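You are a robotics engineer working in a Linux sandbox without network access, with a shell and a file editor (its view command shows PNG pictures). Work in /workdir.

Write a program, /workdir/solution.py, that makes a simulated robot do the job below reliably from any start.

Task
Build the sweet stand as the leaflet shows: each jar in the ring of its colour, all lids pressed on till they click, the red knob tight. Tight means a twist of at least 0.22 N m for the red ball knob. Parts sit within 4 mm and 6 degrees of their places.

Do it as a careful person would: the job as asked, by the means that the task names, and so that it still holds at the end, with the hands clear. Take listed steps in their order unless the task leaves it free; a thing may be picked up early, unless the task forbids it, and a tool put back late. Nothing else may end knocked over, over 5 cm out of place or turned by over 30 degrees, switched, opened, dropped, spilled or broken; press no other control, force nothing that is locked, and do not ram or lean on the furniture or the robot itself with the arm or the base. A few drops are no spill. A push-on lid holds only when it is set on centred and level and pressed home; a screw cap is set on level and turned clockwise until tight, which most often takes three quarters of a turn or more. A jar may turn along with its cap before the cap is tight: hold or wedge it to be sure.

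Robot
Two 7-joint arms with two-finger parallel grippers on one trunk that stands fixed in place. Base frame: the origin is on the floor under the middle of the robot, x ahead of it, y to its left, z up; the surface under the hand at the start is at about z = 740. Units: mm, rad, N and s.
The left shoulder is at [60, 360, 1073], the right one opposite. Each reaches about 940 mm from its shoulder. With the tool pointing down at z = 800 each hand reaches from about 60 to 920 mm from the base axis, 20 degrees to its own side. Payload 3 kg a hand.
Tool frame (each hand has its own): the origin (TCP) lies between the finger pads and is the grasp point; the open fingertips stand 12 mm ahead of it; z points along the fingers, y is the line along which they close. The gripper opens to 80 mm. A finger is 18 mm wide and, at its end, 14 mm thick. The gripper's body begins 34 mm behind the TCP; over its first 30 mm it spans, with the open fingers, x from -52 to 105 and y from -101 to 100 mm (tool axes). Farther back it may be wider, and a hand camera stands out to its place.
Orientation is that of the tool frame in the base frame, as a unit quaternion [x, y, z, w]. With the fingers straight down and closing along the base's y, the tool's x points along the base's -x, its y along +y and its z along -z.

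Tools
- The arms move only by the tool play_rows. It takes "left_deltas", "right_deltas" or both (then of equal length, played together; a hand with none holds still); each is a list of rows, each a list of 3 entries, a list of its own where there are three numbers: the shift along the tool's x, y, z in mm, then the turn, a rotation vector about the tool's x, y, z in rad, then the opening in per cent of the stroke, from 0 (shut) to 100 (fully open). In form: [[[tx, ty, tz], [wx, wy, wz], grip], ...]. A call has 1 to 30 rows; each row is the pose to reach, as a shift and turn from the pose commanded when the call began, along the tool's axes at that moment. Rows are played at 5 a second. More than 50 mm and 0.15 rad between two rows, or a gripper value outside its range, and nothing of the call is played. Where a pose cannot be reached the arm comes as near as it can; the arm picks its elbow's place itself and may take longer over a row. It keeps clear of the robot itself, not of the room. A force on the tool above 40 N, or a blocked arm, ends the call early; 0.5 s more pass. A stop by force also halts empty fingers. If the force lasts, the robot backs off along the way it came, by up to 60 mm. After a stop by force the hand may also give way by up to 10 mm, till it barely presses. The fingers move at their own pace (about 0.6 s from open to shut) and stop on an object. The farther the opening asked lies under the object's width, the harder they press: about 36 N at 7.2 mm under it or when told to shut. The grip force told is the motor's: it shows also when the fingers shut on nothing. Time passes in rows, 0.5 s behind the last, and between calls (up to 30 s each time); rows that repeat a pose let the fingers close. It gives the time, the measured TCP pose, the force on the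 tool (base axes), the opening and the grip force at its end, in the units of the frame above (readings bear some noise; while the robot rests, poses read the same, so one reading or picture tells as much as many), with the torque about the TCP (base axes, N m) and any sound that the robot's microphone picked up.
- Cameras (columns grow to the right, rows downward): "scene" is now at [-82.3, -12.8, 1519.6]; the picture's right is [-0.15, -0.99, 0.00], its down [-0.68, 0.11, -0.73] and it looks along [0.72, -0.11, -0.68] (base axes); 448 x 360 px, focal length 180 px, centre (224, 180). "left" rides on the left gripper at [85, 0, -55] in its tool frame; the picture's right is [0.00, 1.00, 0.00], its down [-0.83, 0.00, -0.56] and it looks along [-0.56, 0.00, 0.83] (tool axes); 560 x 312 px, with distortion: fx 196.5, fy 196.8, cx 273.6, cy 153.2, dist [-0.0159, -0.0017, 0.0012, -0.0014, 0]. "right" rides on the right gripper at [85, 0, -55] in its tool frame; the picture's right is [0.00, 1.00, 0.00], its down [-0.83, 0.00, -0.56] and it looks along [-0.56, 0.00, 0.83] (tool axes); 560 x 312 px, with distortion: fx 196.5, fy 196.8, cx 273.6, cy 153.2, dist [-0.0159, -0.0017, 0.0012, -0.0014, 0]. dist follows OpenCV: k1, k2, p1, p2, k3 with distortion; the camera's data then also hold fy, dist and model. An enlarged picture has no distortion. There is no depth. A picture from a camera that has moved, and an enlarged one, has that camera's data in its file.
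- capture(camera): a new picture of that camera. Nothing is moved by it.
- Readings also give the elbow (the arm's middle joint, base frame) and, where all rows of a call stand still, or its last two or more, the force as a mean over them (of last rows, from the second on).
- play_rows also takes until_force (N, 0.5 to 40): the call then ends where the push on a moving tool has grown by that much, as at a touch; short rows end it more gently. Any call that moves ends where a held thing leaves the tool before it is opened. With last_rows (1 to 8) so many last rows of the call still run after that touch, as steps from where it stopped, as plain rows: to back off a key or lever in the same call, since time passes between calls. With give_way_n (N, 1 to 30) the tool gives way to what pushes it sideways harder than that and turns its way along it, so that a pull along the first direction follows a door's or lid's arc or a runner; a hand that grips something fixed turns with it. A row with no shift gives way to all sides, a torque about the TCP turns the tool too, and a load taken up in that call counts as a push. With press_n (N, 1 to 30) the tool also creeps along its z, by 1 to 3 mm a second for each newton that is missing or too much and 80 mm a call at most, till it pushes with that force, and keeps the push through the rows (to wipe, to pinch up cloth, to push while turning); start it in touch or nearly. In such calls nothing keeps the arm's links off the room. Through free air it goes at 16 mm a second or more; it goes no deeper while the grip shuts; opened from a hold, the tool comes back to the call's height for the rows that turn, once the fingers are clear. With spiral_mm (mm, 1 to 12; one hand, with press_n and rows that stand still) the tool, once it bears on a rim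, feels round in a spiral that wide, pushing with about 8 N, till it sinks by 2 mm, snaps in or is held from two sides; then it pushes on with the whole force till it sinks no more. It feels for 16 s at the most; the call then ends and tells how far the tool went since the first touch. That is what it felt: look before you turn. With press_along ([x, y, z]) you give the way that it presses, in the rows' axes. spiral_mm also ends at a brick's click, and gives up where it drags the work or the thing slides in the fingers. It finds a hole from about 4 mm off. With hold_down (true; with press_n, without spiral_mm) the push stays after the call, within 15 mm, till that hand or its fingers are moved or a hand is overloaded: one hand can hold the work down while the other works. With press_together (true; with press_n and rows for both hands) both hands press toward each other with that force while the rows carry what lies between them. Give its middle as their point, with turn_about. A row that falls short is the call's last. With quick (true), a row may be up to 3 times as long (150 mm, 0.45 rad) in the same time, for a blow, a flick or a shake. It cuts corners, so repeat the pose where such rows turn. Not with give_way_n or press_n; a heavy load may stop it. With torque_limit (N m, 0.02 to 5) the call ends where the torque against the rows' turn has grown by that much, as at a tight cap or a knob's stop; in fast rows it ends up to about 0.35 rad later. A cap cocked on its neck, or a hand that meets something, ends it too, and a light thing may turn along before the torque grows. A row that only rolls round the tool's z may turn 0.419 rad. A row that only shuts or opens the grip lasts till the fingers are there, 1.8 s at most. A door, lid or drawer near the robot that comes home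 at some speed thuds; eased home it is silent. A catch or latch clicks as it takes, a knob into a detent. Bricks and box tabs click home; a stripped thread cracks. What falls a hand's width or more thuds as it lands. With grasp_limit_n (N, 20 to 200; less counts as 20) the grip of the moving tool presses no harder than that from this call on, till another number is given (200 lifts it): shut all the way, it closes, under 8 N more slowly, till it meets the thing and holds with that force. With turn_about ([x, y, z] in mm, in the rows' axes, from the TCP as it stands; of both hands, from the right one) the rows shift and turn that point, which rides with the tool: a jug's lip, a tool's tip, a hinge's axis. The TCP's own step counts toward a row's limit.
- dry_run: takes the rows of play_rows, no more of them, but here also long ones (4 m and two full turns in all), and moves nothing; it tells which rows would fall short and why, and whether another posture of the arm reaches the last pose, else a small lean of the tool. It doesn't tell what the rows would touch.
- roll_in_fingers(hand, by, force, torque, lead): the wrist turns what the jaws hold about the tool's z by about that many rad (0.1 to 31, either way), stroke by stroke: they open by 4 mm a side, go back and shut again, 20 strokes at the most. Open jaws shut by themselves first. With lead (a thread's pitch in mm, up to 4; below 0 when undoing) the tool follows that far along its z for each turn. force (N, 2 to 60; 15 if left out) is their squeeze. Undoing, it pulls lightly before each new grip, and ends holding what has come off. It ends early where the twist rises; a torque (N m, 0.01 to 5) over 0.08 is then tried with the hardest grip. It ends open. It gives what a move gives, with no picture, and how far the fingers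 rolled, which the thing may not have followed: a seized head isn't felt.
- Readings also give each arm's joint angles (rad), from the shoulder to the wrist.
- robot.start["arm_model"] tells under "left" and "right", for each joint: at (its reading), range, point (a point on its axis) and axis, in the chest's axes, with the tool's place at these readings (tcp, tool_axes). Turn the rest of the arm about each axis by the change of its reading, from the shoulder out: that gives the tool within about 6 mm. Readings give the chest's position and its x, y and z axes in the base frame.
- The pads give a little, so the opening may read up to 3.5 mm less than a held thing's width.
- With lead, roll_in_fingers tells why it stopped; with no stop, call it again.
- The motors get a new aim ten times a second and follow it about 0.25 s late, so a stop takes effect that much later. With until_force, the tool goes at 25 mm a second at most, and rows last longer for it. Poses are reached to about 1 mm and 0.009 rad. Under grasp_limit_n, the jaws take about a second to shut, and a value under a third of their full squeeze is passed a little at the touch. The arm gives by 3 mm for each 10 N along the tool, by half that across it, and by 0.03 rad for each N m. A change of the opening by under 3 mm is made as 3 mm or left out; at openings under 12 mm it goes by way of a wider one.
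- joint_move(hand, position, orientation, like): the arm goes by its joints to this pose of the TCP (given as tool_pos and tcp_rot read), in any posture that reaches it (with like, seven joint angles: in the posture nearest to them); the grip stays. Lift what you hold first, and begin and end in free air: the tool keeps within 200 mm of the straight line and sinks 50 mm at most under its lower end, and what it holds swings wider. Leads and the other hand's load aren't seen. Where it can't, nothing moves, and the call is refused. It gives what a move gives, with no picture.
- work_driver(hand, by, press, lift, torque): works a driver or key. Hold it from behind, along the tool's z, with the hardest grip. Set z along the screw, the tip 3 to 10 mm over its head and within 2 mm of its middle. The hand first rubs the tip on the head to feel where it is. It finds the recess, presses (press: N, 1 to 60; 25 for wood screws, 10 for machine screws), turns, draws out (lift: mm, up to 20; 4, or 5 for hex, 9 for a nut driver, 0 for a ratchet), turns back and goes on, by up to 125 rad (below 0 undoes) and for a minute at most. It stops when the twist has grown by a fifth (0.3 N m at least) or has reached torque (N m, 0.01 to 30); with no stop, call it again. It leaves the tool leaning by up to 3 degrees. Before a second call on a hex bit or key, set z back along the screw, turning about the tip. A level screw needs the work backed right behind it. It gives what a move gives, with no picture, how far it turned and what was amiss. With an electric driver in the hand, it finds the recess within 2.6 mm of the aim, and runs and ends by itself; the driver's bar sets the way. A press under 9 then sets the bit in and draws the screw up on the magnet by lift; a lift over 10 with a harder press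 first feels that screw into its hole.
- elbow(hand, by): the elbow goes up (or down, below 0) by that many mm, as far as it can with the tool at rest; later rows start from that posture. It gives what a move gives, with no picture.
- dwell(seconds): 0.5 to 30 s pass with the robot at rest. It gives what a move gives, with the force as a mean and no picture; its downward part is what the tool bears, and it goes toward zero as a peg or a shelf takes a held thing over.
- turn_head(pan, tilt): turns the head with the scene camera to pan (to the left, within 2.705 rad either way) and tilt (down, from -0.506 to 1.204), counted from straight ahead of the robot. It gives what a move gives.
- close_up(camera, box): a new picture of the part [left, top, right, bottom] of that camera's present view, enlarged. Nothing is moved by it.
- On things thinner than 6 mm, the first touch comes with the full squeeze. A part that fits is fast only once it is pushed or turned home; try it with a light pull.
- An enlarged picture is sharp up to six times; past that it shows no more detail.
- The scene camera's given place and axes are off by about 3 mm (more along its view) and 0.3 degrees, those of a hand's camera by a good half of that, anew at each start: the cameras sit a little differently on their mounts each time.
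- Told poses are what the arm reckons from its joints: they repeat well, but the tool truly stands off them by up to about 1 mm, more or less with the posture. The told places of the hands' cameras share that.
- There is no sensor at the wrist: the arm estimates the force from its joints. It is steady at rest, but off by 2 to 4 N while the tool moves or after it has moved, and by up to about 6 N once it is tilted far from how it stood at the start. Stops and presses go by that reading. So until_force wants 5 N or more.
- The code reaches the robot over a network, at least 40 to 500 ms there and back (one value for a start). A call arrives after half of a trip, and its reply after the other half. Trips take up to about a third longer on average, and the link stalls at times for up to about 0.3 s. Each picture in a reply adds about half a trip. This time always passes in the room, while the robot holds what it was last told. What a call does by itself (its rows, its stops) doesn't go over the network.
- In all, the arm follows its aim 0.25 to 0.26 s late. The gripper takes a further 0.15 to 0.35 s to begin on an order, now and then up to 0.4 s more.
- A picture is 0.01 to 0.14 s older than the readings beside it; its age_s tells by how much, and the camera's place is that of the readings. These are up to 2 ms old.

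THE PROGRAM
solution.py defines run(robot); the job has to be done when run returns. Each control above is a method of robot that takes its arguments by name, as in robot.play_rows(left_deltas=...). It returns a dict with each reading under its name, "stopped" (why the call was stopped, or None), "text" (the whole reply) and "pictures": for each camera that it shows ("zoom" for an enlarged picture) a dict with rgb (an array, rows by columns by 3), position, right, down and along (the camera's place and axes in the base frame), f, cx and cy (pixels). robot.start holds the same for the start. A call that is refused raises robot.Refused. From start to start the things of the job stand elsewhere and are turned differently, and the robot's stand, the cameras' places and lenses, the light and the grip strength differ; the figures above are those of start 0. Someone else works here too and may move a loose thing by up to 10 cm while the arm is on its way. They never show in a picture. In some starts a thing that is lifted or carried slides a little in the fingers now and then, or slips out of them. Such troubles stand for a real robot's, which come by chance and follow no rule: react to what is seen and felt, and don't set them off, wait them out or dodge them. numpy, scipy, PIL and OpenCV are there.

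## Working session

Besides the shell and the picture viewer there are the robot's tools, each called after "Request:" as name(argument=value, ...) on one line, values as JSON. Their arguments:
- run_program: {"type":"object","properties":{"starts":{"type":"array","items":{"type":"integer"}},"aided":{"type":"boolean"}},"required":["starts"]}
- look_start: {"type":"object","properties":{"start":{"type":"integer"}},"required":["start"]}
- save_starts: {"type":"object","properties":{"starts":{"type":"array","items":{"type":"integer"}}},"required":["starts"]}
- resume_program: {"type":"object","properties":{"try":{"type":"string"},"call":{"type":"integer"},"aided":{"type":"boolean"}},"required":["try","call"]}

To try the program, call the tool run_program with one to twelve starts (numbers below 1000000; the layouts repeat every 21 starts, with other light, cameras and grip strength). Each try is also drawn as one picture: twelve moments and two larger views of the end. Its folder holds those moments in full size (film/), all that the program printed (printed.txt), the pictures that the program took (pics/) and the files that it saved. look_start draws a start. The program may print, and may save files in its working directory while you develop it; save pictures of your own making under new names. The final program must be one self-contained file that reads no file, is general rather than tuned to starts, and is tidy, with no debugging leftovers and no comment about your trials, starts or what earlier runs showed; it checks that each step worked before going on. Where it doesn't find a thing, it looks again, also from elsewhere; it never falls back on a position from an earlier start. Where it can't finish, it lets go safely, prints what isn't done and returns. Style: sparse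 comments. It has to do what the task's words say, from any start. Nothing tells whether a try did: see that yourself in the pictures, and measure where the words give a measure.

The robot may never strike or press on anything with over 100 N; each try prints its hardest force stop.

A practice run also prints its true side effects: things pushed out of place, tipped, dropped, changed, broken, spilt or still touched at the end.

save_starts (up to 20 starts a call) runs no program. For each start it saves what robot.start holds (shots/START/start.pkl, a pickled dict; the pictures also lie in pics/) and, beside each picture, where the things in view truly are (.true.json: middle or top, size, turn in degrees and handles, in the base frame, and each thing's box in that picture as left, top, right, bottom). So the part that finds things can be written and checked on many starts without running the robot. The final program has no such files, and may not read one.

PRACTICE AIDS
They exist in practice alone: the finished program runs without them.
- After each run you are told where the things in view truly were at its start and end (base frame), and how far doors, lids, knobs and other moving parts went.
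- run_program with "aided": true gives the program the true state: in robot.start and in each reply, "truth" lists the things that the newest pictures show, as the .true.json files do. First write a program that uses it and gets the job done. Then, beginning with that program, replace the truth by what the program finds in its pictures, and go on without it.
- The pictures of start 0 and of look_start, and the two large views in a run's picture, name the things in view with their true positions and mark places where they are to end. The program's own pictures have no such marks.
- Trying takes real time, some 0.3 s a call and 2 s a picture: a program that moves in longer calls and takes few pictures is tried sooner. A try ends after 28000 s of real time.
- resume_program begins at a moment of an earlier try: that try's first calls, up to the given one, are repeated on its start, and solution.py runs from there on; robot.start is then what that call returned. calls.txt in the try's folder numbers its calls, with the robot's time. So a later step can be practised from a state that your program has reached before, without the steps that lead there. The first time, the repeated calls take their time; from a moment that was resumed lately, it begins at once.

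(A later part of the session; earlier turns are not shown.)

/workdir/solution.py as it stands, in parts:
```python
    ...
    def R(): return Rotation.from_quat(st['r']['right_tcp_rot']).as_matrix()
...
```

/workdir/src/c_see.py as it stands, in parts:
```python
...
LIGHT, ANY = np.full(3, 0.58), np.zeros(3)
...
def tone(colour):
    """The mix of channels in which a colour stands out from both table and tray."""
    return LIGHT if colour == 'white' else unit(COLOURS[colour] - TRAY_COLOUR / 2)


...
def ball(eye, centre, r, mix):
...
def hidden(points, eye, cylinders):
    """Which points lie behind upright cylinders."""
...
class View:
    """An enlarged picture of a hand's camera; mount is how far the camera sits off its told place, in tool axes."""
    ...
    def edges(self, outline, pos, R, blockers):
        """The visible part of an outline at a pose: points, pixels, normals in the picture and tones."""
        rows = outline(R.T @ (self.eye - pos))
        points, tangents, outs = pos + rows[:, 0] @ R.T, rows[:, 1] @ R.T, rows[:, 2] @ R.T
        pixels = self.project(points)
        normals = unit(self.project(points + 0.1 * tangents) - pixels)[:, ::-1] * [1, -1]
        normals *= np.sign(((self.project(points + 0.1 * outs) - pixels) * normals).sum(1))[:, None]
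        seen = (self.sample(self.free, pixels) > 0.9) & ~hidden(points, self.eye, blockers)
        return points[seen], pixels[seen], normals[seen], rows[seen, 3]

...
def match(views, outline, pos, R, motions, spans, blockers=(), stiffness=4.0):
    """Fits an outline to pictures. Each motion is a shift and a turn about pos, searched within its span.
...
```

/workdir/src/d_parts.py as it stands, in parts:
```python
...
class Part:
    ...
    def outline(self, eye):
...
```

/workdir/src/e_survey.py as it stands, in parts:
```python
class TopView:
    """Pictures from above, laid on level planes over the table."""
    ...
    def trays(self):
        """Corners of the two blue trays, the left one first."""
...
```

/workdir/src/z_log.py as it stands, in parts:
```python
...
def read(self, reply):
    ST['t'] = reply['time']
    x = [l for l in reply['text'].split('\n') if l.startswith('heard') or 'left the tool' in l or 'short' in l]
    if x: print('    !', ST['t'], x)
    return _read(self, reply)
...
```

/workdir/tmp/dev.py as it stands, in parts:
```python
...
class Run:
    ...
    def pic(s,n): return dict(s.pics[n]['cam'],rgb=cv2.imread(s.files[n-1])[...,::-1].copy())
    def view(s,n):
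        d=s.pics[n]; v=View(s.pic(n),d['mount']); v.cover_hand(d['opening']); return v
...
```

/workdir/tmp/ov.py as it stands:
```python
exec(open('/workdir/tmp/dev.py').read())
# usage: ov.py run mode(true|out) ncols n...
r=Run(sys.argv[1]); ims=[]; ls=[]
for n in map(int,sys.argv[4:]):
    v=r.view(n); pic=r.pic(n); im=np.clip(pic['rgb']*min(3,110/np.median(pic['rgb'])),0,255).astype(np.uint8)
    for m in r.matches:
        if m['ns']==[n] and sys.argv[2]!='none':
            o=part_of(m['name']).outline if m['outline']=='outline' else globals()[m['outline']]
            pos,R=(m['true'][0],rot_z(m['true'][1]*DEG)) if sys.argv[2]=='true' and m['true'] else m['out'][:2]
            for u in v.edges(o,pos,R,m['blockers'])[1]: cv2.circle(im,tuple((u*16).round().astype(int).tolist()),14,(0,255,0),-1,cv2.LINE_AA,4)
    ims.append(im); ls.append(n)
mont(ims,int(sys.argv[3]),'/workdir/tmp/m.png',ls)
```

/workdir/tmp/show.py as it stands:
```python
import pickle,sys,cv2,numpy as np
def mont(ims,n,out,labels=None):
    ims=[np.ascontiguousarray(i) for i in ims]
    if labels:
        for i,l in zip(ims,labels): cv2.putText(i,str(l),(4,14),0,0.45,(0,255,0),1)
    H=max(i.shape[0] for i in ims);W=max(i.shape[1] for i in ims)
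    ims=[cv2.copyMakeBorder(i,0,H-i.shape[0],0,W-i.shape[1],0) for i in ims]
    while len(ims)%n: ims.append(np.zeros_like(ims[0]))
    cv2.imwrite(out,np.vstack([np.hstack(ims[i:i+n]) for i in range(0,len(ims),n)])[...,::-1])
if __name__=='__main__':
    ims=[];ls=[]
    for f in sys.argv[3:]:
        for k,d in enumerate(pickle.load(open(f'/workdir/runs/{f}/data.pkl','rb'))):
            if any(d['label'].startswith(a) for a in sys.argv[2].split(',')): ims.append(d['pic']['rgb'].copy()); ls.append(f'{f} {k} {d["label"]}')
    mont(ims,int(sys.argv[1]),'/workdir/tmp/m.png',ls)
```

Request:
resume_program(try="012_start7", call=388)

```text
start 7: the program ran to its end; ended at 891 s after 57 calls; force stops 0; side effects: none; picture: runs/015_start7/film.png
truly, at the start (base frame, mm): sweet stand base middle [757.0, -191.0, 874.0], turned -86.0 degrees; red sweet jar middle [717.0, 147.0, 781.0], turned 107.0 degrees; yellow sweet jar middle [560.0, -94.0, 777.0], turned -6.0 degrees; green sweet jar middle [716.0, -5.0, 781.0], turned 12.0 degrees; blue sweet jar middle [591.0, 203.0, 781.0], turned 9.0 degrees; orange sweet jar middle [606.0, -4.0, 781.0], turned 88.0 degrees; pink sweet jar middle [716.0, 71.0, 781.0], turned -175.0 degrees; purple sweet jar middle [621.0, 103.0, 781.0], turned 99.0 degrees; white sweet jar middle [718.0, 223.0, 781.0], turned 175.0 degrees; long spacer sleeve middle [828.0, 222.0, 806.0], turned 0.0 degrees; short spacer sleeve middle [826.0, 17.0, 774.0], turned 123.0 degrees; upper tier middle [778.0, -571.0, 764.0], turned -91.0 degrees; jar lid middle [581.0, -286.0, 754.0], turned 22.0 degrees; jar lid middle [680.0, -398.0, 758.0], turned -1.0 degrees; jar lid middle [760.0, -400.0, 758.0], turned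 -1.0 degrees; jar lid middle [840.0, -402.0, 758.0], turned -1.0 degrees
truly, at the end (base frame, mm): sweet stand base middle [757.0, -191.0, 874.0], turned -87.0 degrees; red sweet jar middle [682.0, -195.0, 813.0], turned 67.0 degrees; yellow sweet jar middle [738.0, -263.0, 813.0], turned 3.0 degrees; blue sweet jar middle [817.0, -142.0, 814.0], turned 159.0 degrees; orange sweet jar middle [730.0, -119.0, 813.0], turned 33.0 degrees; pink sweet jar middle [716.0, 71.0, 781.0], turned -175.0 degrees; purple sweet jar middle [621.0, 103.0, 781.0], turned 99.0 degrees; white sweet jar middle [718.0, 223.0, 781.0], turned 175.0 degrees; short spacer sleeve middle [756.0, -190.0, 971.0], turned 121.0 degrees; upper tier middle [757.0, -190.0, 921.0], turned -87.0 degrees; jar lid middle [581.0, -286.0, 754.0], turned 22.0 degrees; jar lid middle [738.0, -263.0, 856.0], turned -7.0 degrees; jar lid middle [817.0, -142.0, 856.0], turned -82.0 degrees; jar lid middle [598.0, -472.0, 758.0], turned -1.0 degrees; jar lid middle [596.0, -548.0, 758.0], turned -1.0 degrees; jar lid middle [730.0, -119.0, 856.0], turned -93.0 degrees
free- -0.302 -0.02 0.1 | free+ -0.269 0.01 0.1 | free+ -0.242 -0.04 0.1 | free+ -0.212 0.08 0.1 | free+ -0.181 0.07 0.1 | shut -0.181 0.03 35.2 | 
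 -0.160 0.1 34.7 |  -0.132 0.48 34.6 |  -0.103 0.2 34.6 |  -0.074 0.16 34.8 |  -0.043 0.38 35.1 |  -0.015 0.31 35.3 |  0.013 0.75 35.2 |  0.043 0.66 35.5 |  0.073 0.79 35.0 |  0.101 0.79 35.7 |  0.128 0.7 35.5 |  0.166 0.41 35.0 |  0.191 0.64 34.8 |  0.218 0.58 34.5 |  0.247 0.6 34.9 |  0.278 0.7 34.9 |  0.313 0.52 35.2 |  0.342 0.67 34.5 |  0.376 0.45 35.2 |  0.405 0.42 34.7 |  0.436 0.53 35.0 |  0.464 0.54 34.9 |  0.500 0.24 34.7 |  0.531 0.4 33.8 |  0.555 0.59 33.7 |  0.587 0.56 33.5 |  0.613 0.69 34.3 |  0.641 0.79 34.0 |  0.667 0.83 33.6 |  0.699 0.89 34.5 |  0.727 0.77 34.5 |  0.755 0.79 34.9 |  0.793 0.82 34.8 |  0.823 0.56 34.9 |  0.849 0.57 35.3 |  0.879 0.54 35.3 |  0.911 0.69 34.7 |  0.948 0.53 35.0 |  0.976 0.62 34.4 |  1.006 0.41 35.4 |  1.038 0.4 34.7 |  1.072 0.41 34.7 |  1.097 0.37 34.2 |  1.123 0.47 34.6 |  1.152 0.53 34.1 | open 1.170 0.02 0.0 |
```

```bash
cd /workdir && export OPENBLAS_NUM_THREADS=1; cat > tmp/v2.py <<'E'
exec(open('/workdir/tmp/dev.py').read())
for n in ['011_start0']+[f'012_start{s}' for s in (0,1,2,4,7,9)]:
    r=Run(n); seen=set()
    for m in r.matches:
        if m['by']=='check_hold' and m['ns'][0] not in seen:
            seen.add(m['ns'][0])
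            if m['true'] and (abs(m['true'][0][2]-m['pos'][2])>2.2 or m['true'][2]>1.5): print(n,m['ns'],m['name'],m['true'][0]-m['pos'],m['true'][2])
r=Run('012_start7'); print([(m['ns'][0],m['by'],m['name']) for m in r.matches][:14])
E
python3 tmp/v2.py; grep -n -B3 -A6 "left the tool" runs/01[12]_start*/printed.txt | cut -c1-230 | grep -v "check_hold" | head -70; python3 tmp/ov.py 012_start7 none 3 13 14 15 16 17 18
```

```text
011_start0 [14] blue jar [-1.55  0.44 -2.53] 0
011_start0 [84] upper tier [ -0.42   3.04 -10.9 ] 3
011_start0 [85] upper tier [-0.53  2.52 -9.08] 2
012_start4 [30] green jar [-0.03 -0.23 -2.83] 0
012_start4 [48] red jar [ 0.83  0.38 -3.11] 2
012_start4 [49] red jar [ 1.32  0.75 -2.63] 2
012_start4 [53] lid [ 1.38  0.48 -4.9 ] 1
012_start7 [107] pink jar [ 0.58 -0.87 -5.87] 2
012_start7 [108] pink jar [ 0.51  1.1  -2.15] 2
[(12, 'locate', 'blue jar'), (13, 'locate', 'blue jar'), (14, 'check_hold', 'blue jar'), (14, 'locate', 'base'), (15, 'check_hold', 'blue jar'), (15, 'locate', 'base'), (16, 'locate', 'blue jar'), (17, 'locate', 'green jar'), (18, 'locate', 'green jar'), (19, 'check_hold', 'green jar'), (19, 'locate', 'base'), (20, 'check_hold', 'green jar'), (20, 'locate', 'base'), (21, 'locate', 'green jar')]
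runs/012_start0/printed.txt-33-    #22 locate orange jar share 0.85 moved [-0.1 -0.   0. ] tilt 0.0 err [ 1.1 -0.4  0. ] prior [ 1.2 -0.4  0. ]
runs/012_start0/printed.txt-34-    #23 locate orange jar share 0.86 moved [-0.4 -0.1  0. ] tilt 0.0 err [ 0.8 -0.6  0. ] prior [ 1.1 -0.4  0. ]
runs/012_start0/printed.txt-35-  [141] take ('right', 'orange jar', 41.0) cpu 5.6
runs/012_start0/printed.txt:36:    ! 143.7 ['stopped (right hand): the held thing left the tool; the commanded pose is now the measured one']
runs/012_start0/printed.txt:37:right arm stopped: stopped (right hand): the held thing left the tool; the commanded pose is now the measured one
runs/012_start0/printed.txt-38-not seen: orange jar
runs/012_start0/printed.txt-39-not seen: orange jar
runs/012_start0/printed.txt-40-not seen: orange jar
runs/012_start0/printed.txt-41-  [258] survey  cpu 13.1
runs/012_start0/printed.txt-42-no way to fetch the part
runs/012_start0/printed.txt-43-not seen: orange jar
--
runs/012_start4/printed.txt-6-      CHEAT
runs/012_start4/printed.txt-7-    #13 locate blue jar share 0.52 moved [0.6 3.  0. ] tilt 0.0 err [ 0.6  3.  -4. ] prior [ 0.  0. -4.]
runs/012_start4/printed.txt-8-      CHEAT
runs/012_start4/printed.txt:9:    ! 67.2 ['stopped in row 6 (right hand): the held thing left the tool; the commanded pose is now the measured one']
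runs/012_start4/printed.txt-10-the blue jar slipped out
runs/012_start4/printed.txt-11-  [113] survey  cpu 4.6
runs/012_start4/printed.txt-12-  [113] plan ('right', 'blue jar', [615.0, 270.0, 740.0], [35, 70, -60]) cpu 2.7
runs/012_start4/printed.txt-13-    #23 locate blue jar share 0.51 moved [2.3 4.3 0. ] tilt 0.0 err [ 0.4  5.1 -4. ] prior [-1.9  0.9 -4. ]
runs/012_start4/printed.txt-14-      CHEAT
runs/012_start4/printed.txt-15-    #24 locate blue jar share 0.49 moved [0.2 3.3 0. ] tilt 0.0 err [ 0.2  3.3 -4. ] prior [ 0.  0. -4.]
--
runs/012_start4/printed.txt-170-  [596] sink 728 11.8 force [-1.2 -1.   1. ] cpu 0.0
runs/012_start4/printed.txt-171-  [604] plan ('right', 'long sleeve', [620.0, -60.0, 740.0], [55, -10, 105]) cpu 3.0
runs/012_start4/printed.txt-172-    #80 locate long sleeve share 0.95 moved [ 1.5 -0.8  0. ] tilt 0.0 err [ 0.9 -0.3  0. ] prior [-0.6  0.5  0. ]
runs/012_start4/printed.txt:173:    ! 630.3 ['stopped in row 9 (right hand): the held thing left the tool; the commanded pose is now the measured one']
runs/012_start4/printed.txt-174-the long sleeve slipped out
runs/012_start4/printed.txt-175-  [673] survey  cpu 4.5
runs/012_start4/printed.txt-176-    #92 find_rod base share 0.86 moved [-0.7 -0.7  0. ] tilt 0.0 err [-0.2 -0.1  0. ] prior [0.4 0.6 0. ] yaw 0.0
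runs/012_start4/printed.txt-177-  [679] plan ('right', 'long sleeve', [622.0, -61.0, 740.0], [55, -10, 105]) cpu 3.4
runs/012_start4/printed.txt-178-    #93 locate long sleeve share 0.94 moved [ 1.  -0.3  0. ] tilt 0.0 err [-0.1 -1.1  0. ] prior [-1.1 -0.7  0. ]
runs/012_start4/printed.txt-179-  [704] take ('right', 'long sleeve', 19.3) cpu 0.7
```

View /workdir/tmp/m.png

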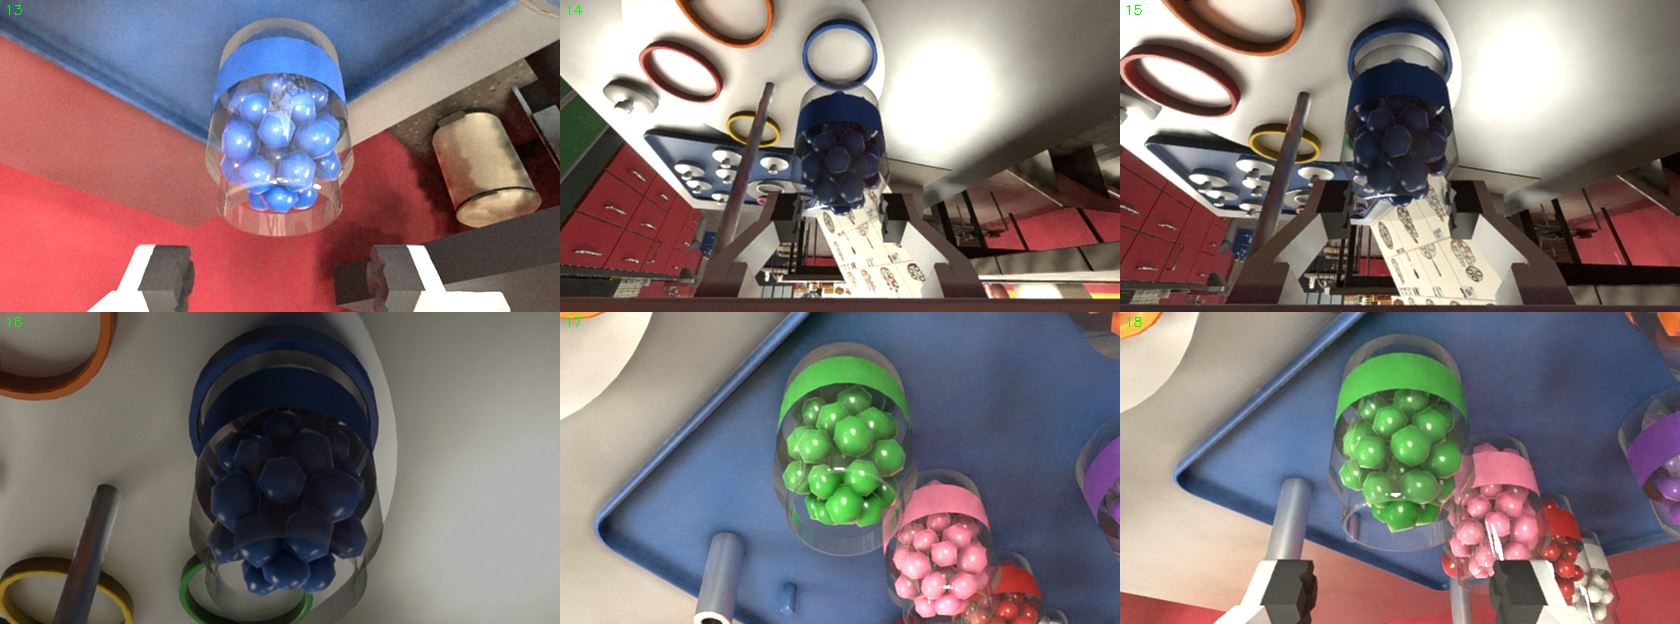

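```bash
cd /workdir && export OPENBLAS_NUM_THREADS=1; python3 - <<'E'
s=open('src/c_see.py').read()
s=s.replace("""        rows = outline(R.T @ (self.eye - pos))
""","""        rows = outline(R.T @ (self.eye - pos))
""")
open('src/c_see.py','w').write(s)
E
cat > tmp/cal3.py <<'E'
__name__='x'
exec(open('/workdir/tmp/cal.py').read())
runs=[f'012_start{s}' for s in (1,2,4,7,9)]
G=[]
for n in runs:
    r=Run(n); ms=[m for m in r.matches if m['name']=='knob' and m['by']=='locate']
    for a,b in zip(ms[::2],ms[1::2]):
        G.append(([r.view(a['ns'][0]),r.view(b['ns'][0])],b['out'][0])); print(n,a['ns'],b['out'][0],round(a['out'][2],2),round(b['out'][2],2))
for mix,nm in ((tone('red'),'red'),(ANY,'any')):
  for rr in (16.0,16.3,16.6,16.9,17.2):
    def o(eye):
        b=ball(eye,20.5*UP,rr,mix); return b[(b[:,0,2]>7)&(b[:,0,2]<34)]
    F_=[match(v,o,p,np.eye(3),[X,Y,Z],(3,3,5)) for v,p in G]
    print(nm,rr,np.round([f[2] for f in F_],2),np.round([f[0][2]-p[2] for f,(v,p) in zip(F_,G)],1))
E
python3 tmp/cal3.py; python3 - <<'E'
exec(open('/workdir/tmp/dev.py').read())
ims=[]
for n,k in (('012_start7',84),('012_start7',85),('012_start7',93),('012_start2',116),('012_start2',124),('012_start9',107)):
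    r=Run(n); ims.append(cv2.resize(r.pic(k)['rgb'][:,130:430],None,fx=1.8,fy=1.8,interpolation=cv2.INTER_CUBIC))
mont(ims,3,'/workdir/tmp/m.png',list(range(6)))
E
```

```text
012_start1 [99] [836.33   8.55 744.  ] 0.5 0.64
012_start1 [102] [621.19  19.09 744.  ] 0.44 0.52
012_start2 [114] [800.46  -3.62 744.  ] 0.53 0.6
012_start2 [117] [639.33  20.42 744.  ] 0.41 0.56
012_start4 [116] [845.96  48.23 744.  ] 0.55 0.6
012_start4 [119] [620.07 -58.96 740.  ] 0.62 0.73
012_start7 [83] [788.46 160.62 744.  ] 0.41 0.59
012_start7 [86] [618.22   0.28 744.  ] 0.41 0.56
012_start9 [104] [816.74 238.07 744.  ] 0.55 0.6
012_start9 [107] [599.64 -40.44 740.  ] 0.67 0.77
red 16.0 [0.42 0.54 0.48 0.5  0.53 0.56 0.5  0.63 0.6  0.53] [1.4 2.5 1.6 2.5 2.5 1.7 1.2 2.8 2.5 2. ]
red 16.3 [0.5  0.64 0.62 0.64 0.69 0.64 0.64 0.69 0.71 0.62] [ 0.8  1.3  1.9  1.3  1.5  0.2  2.   1.7  1.  -0.1]
red 16.6 [0.54 0.74 0.63 0.67 0.71 0.64 0.77 0.77 0.71 0.67] [-0.4  0.3  0.6  0.3  0.6 -1.9  0.7  0.6 -0.3 -2.2]
red 16.9 [0.52 0.87 0.6  0.83 0.6  0.53 0.79 0.83 0.61 0.64] [-1.3 -1.3 -0.9 -0.8 -1.6 -3.1 -1.1 -0.9 -1.  -3.2]
red 17.2 [0.48 0.77 0.46 0.84 0.55 0.4  0.73 0.75 0.45 0.52] [-2.1 -2.6 -3.  -2.1 -2.5 -3.8 -2.2 -1.9 -1.5 -4.4]
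any 16.0 [0.55 0.68 0.47 0.58 0.54 0.78 0.53 0.74 0.66 0.46] [ 2.1  2.1 -0.1  2.2  0.9  1.3  1.9  2.5  2.3  0.7]
any 16.3 [0.72 0.66 0.62 0.55 0.65 0.87 0.71 0.73 0.8  0.71] [ 0.6  1.4 -0.9  1.5  1.3  0.2  0.8  1.6  1.1  0.1]
any 16.6 [0.67 0.9  0.69 0.81 0.72 0.7  0.87 0.84 0.94 0.85] [ 0.3  0.  -0.6  0.2 -0.5 -1.2 -0.3  0.3 -0.2 -1.5]
any 16.9 [0.68 0.96 0.66 0.96 0.79 0.73 0.94 0.87 0.84 0.82] [-1.2 -1.2 -1.3 -1.  -1.  -1.4 -1.4 -0.9 -1.4 -3.3]
any 17.2 [0.65 0.85 0.62 0.9  0.63 0.68 0.74 0.75 0.57 0.65] [-1.9 -2.4 -3.1 -2.1 -1.5 -2.2 -2.4 -1.9 -2.6 -4.4]
```

View /workdir/tmp/m.png

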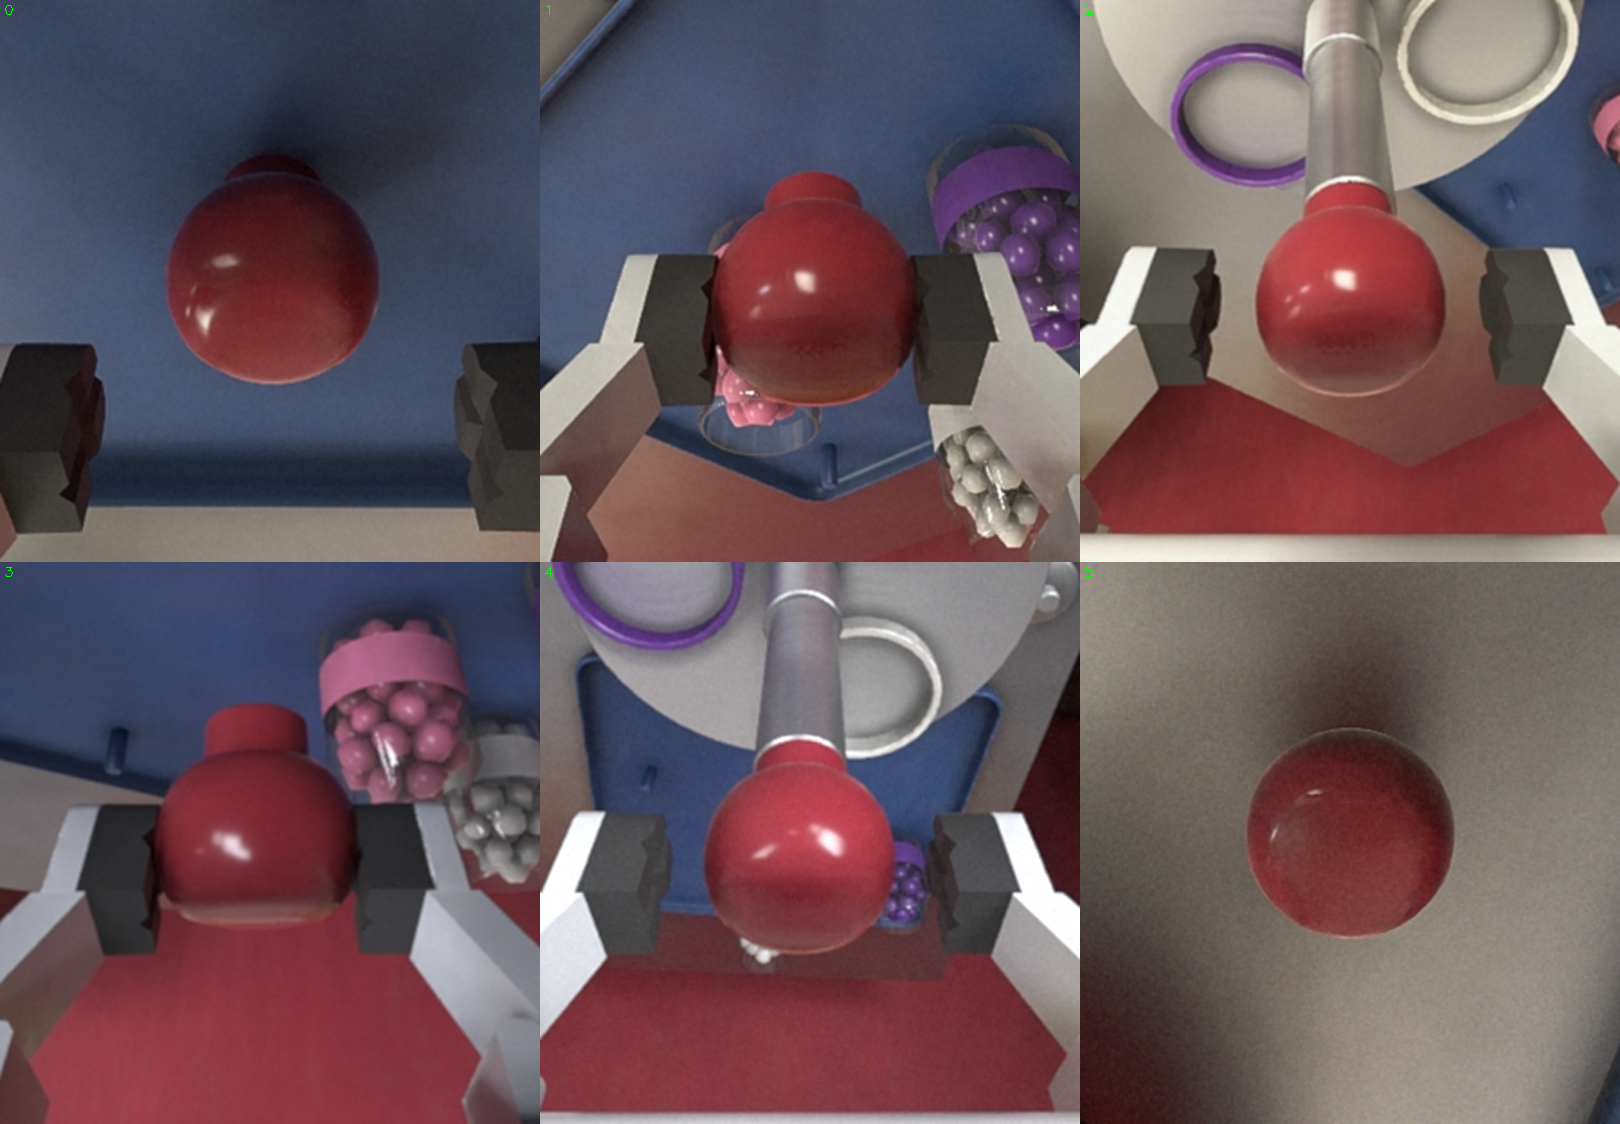

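```bash
cd /workdir && export OPENBLAS_NUM_THREADS=1; cat > tmp/cal4.py <<'E'
__name__='x'
exec(open('/workdir/tmp/cal.py').read())
runs=[f'012_start{s}' for s in (1,2,4,7,9)]
G=[]
for n in runs:
    r=Run(n); seen=set()
    for m in r.matches:
        if m['name']=='knob' and m['ns'][0] not in seen:
            seen.add(m['ns'][0]); G.append((r.view(m['ns'][0]),m['out'][0] if m['by']=='locate' else m['pos'],m['R'],m['by']))
def spheroid(eye,centre,r,half):
    k=np.array([1,1,half/r]); rows=ball((eye-centre)/k,np.zeros(3),r,ANY); rows[:,:3]*=k; rows[:,0]+=centre; return rows
def mk(r,half,zc,nr=None,nz=0):
    def o(eye):
        b=spheroid(eye,zc*UP,r,half); b=b[(b[:,0,2]>10)&(b[:,0,2]<33)]
        if nr:
            n=arc(eye,nz*UP,nr,ANY,1); b=np.vstack([b,n[~hidden(n[:,0],eye,[(0,0,16.5,13,28)])]])
        return b
    return o
def ev(o,held=[X,Y]):
    F_=[match([v],o,p,R,[X,Y],(2,2),(),4) for v,p,R,by in G]
    return np.array([f[2] for f in F_]),np.array([(f[0]-g[1])@np.cross(g[0].R[:,1],UP) for f,g in zip(F_,G)])
held=np.array([g[3]!='locate' for g in G])
for r in (16.6,16.8,17):
  for half in (15,16,17):
    for zc in (20.5,21.5,22.5):
        s,d=ev(mk(r,half,zc)); print(r,half,zc,'take %.2f held %.2f  dx held %.2f take %.2f'%(s[~held].mean(),s[held].mean(),d[held].mean(),d[~held].mean()))
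for nr in (8,8.5,9,9.5,10):
    s,d=ev(mk(16.8,16,21.5,nr)); print('neck',nr,'take %.2f held %.2f'%(s[~held].mean(),s[held].mean()))
E
python3 tmp/cal4.py
```

```text
16.6 15 20.5 take 0.75 held 0.56  dx held -0.41 take -0.19
16.6 15 21.5 take 0.77 held 0.61  dx held -1.23 take -0.91
16.6 15 22.5 take 0.78 held 0.61  dx held -1.96 take -1.50
16.6 16 20.5 take 0.81 held 0.37  dx held -0.17 take -0.17
16.6 16 21.5 take 0.86 held 0.55  dx held -0.81 take -0.85
16.6 16 22.5 take 0.75 held 0.48  dx held -1.27 take -1.34
16.6 17 20.5 take 0.83 held 0.00  dx held 0.00 take -0.24
16.6 17 21.5 take 0.83 held 0.00  dx held 0.00 take -0.80
16.6 17 22.5 take 0.72 held 0.18  dx held -0.33 take -1.27
16.8 15 20.5 take 0.79 held 0.60  dx held -0.33 take -0.04
16.8 15 21.5 take 0.80 held 0.63  dx held -1.12 take -0.72
16.8 15 22.5 take 0.70 held 0.59  dx held -1.75 take -1.38
16.8 16 20.5 take 0.84 held 0.23  dx held -0.08 take -0.09
16.8 16 21.5 take 0.76 held 0.56  dx held -0.74 take -0.66
16.8 16 22.5 take 0.60 held 0.48  dx held -1.17 take -1.17
16.8 17 20.5 take 0.81 held 0.00  dx held 0.00 take -0.06
16.8 17 21.5 take 0.71 held 0.00  dx held 0.00 take -0.72
16.8 17 22.5 take 0.57 held 0.20  dx held -0.33 take -1.04
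17 15 20.5 take 0.78 held 0.63  dx held -0.26 take 0.13
17 15 21.5 take 0.69 held 0.61  dx held -0.98 take -0.65
17 15 22.5 take 0.56 held 0.62  dx held -1.74 take -1.20
17 16 20.5 take 0.75 held 0.43  dx held 0.04 take 0.05
17 16 21.5 take 0.62 held 0.57  dx held -0.57 take -0.63
17 16 22.5 take 0.50 held 0.48  dx held -1.06 take -1.04
17 17 20.5 take 0.65 held 0.00  dx held 0.00 take 0.09
17 17 21.5 take 0.55 held 0.00  dx held 0.00 take -0.70
17 17 22.5 take 0.47 held 0.21  dx held -0.37 take -0.75
neck 8 take 0.73 held 0.74
neck 8.5 take 0.77 held 0.75
neck 9 take 0.78 held 0.78
neck 9.5 take 0.75 held 0.74
neck 10 take 0.65 held 0.56
```

```bash
cd /workdir && export OPENBLAS_NUM_THREADS=1; cp -r src tmp/src_v1; cat > tmp/t7.py <<'E'
exec(open('/workdir/tmp/dev.py').read())
for n in ['011_start0']+[f'012_start{s}' for s in (0,1,2,4,7,9)]:
    r=Run(n); ks=[k for k,d in r.pics.items() if 'survey' in d['by']][:9]
    top=TopView([View(r.pic(k),r.pics[k]['mount']) for k in ks])
    for t in top.trays():
        (cx,cy),(w,h),a=cv2.minAreaRect(t.astype(np.float32))
        if a>45: w,h,a=h,w,a-90
        print(n,np.round([cx,cy,w,h,a],1))
E
python3 tmp/t7.py
```

```text
011_start0 [721. 142. 302. 308.   0.]
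011_start0 [ 695. -455.  318.  310.    0.]
012_start0 [721. 142. 302. 308.   0.]
012_start0 [ 695. -455.  318.  310.   -0.]
012_start1 [715.1 103.1 318.4 310.4  -2.5]
012_start1 [ 715. -501.  318.  310.   -0.]
012_start2 [722.7 104.6 320.3 311.6  -1.4]
012_start2 [ 715.7 -506.2  321.9  312.1   -4.2]
012_start4 [761.4 160.3 254.9 305.7   1.7]
012_start4 [ 707.2 -451.2  317.7  308.3    2. ]
012_start7 [717. 108. 318. 308.   0.]
012_start7 [ 717.  -512.5  318.5  309.1   -1.5]
012_start9 [718. 180. 320. 308.   0.]
012_start9 [ 719.5 -446.5  316.9  308.8    4.8]
```

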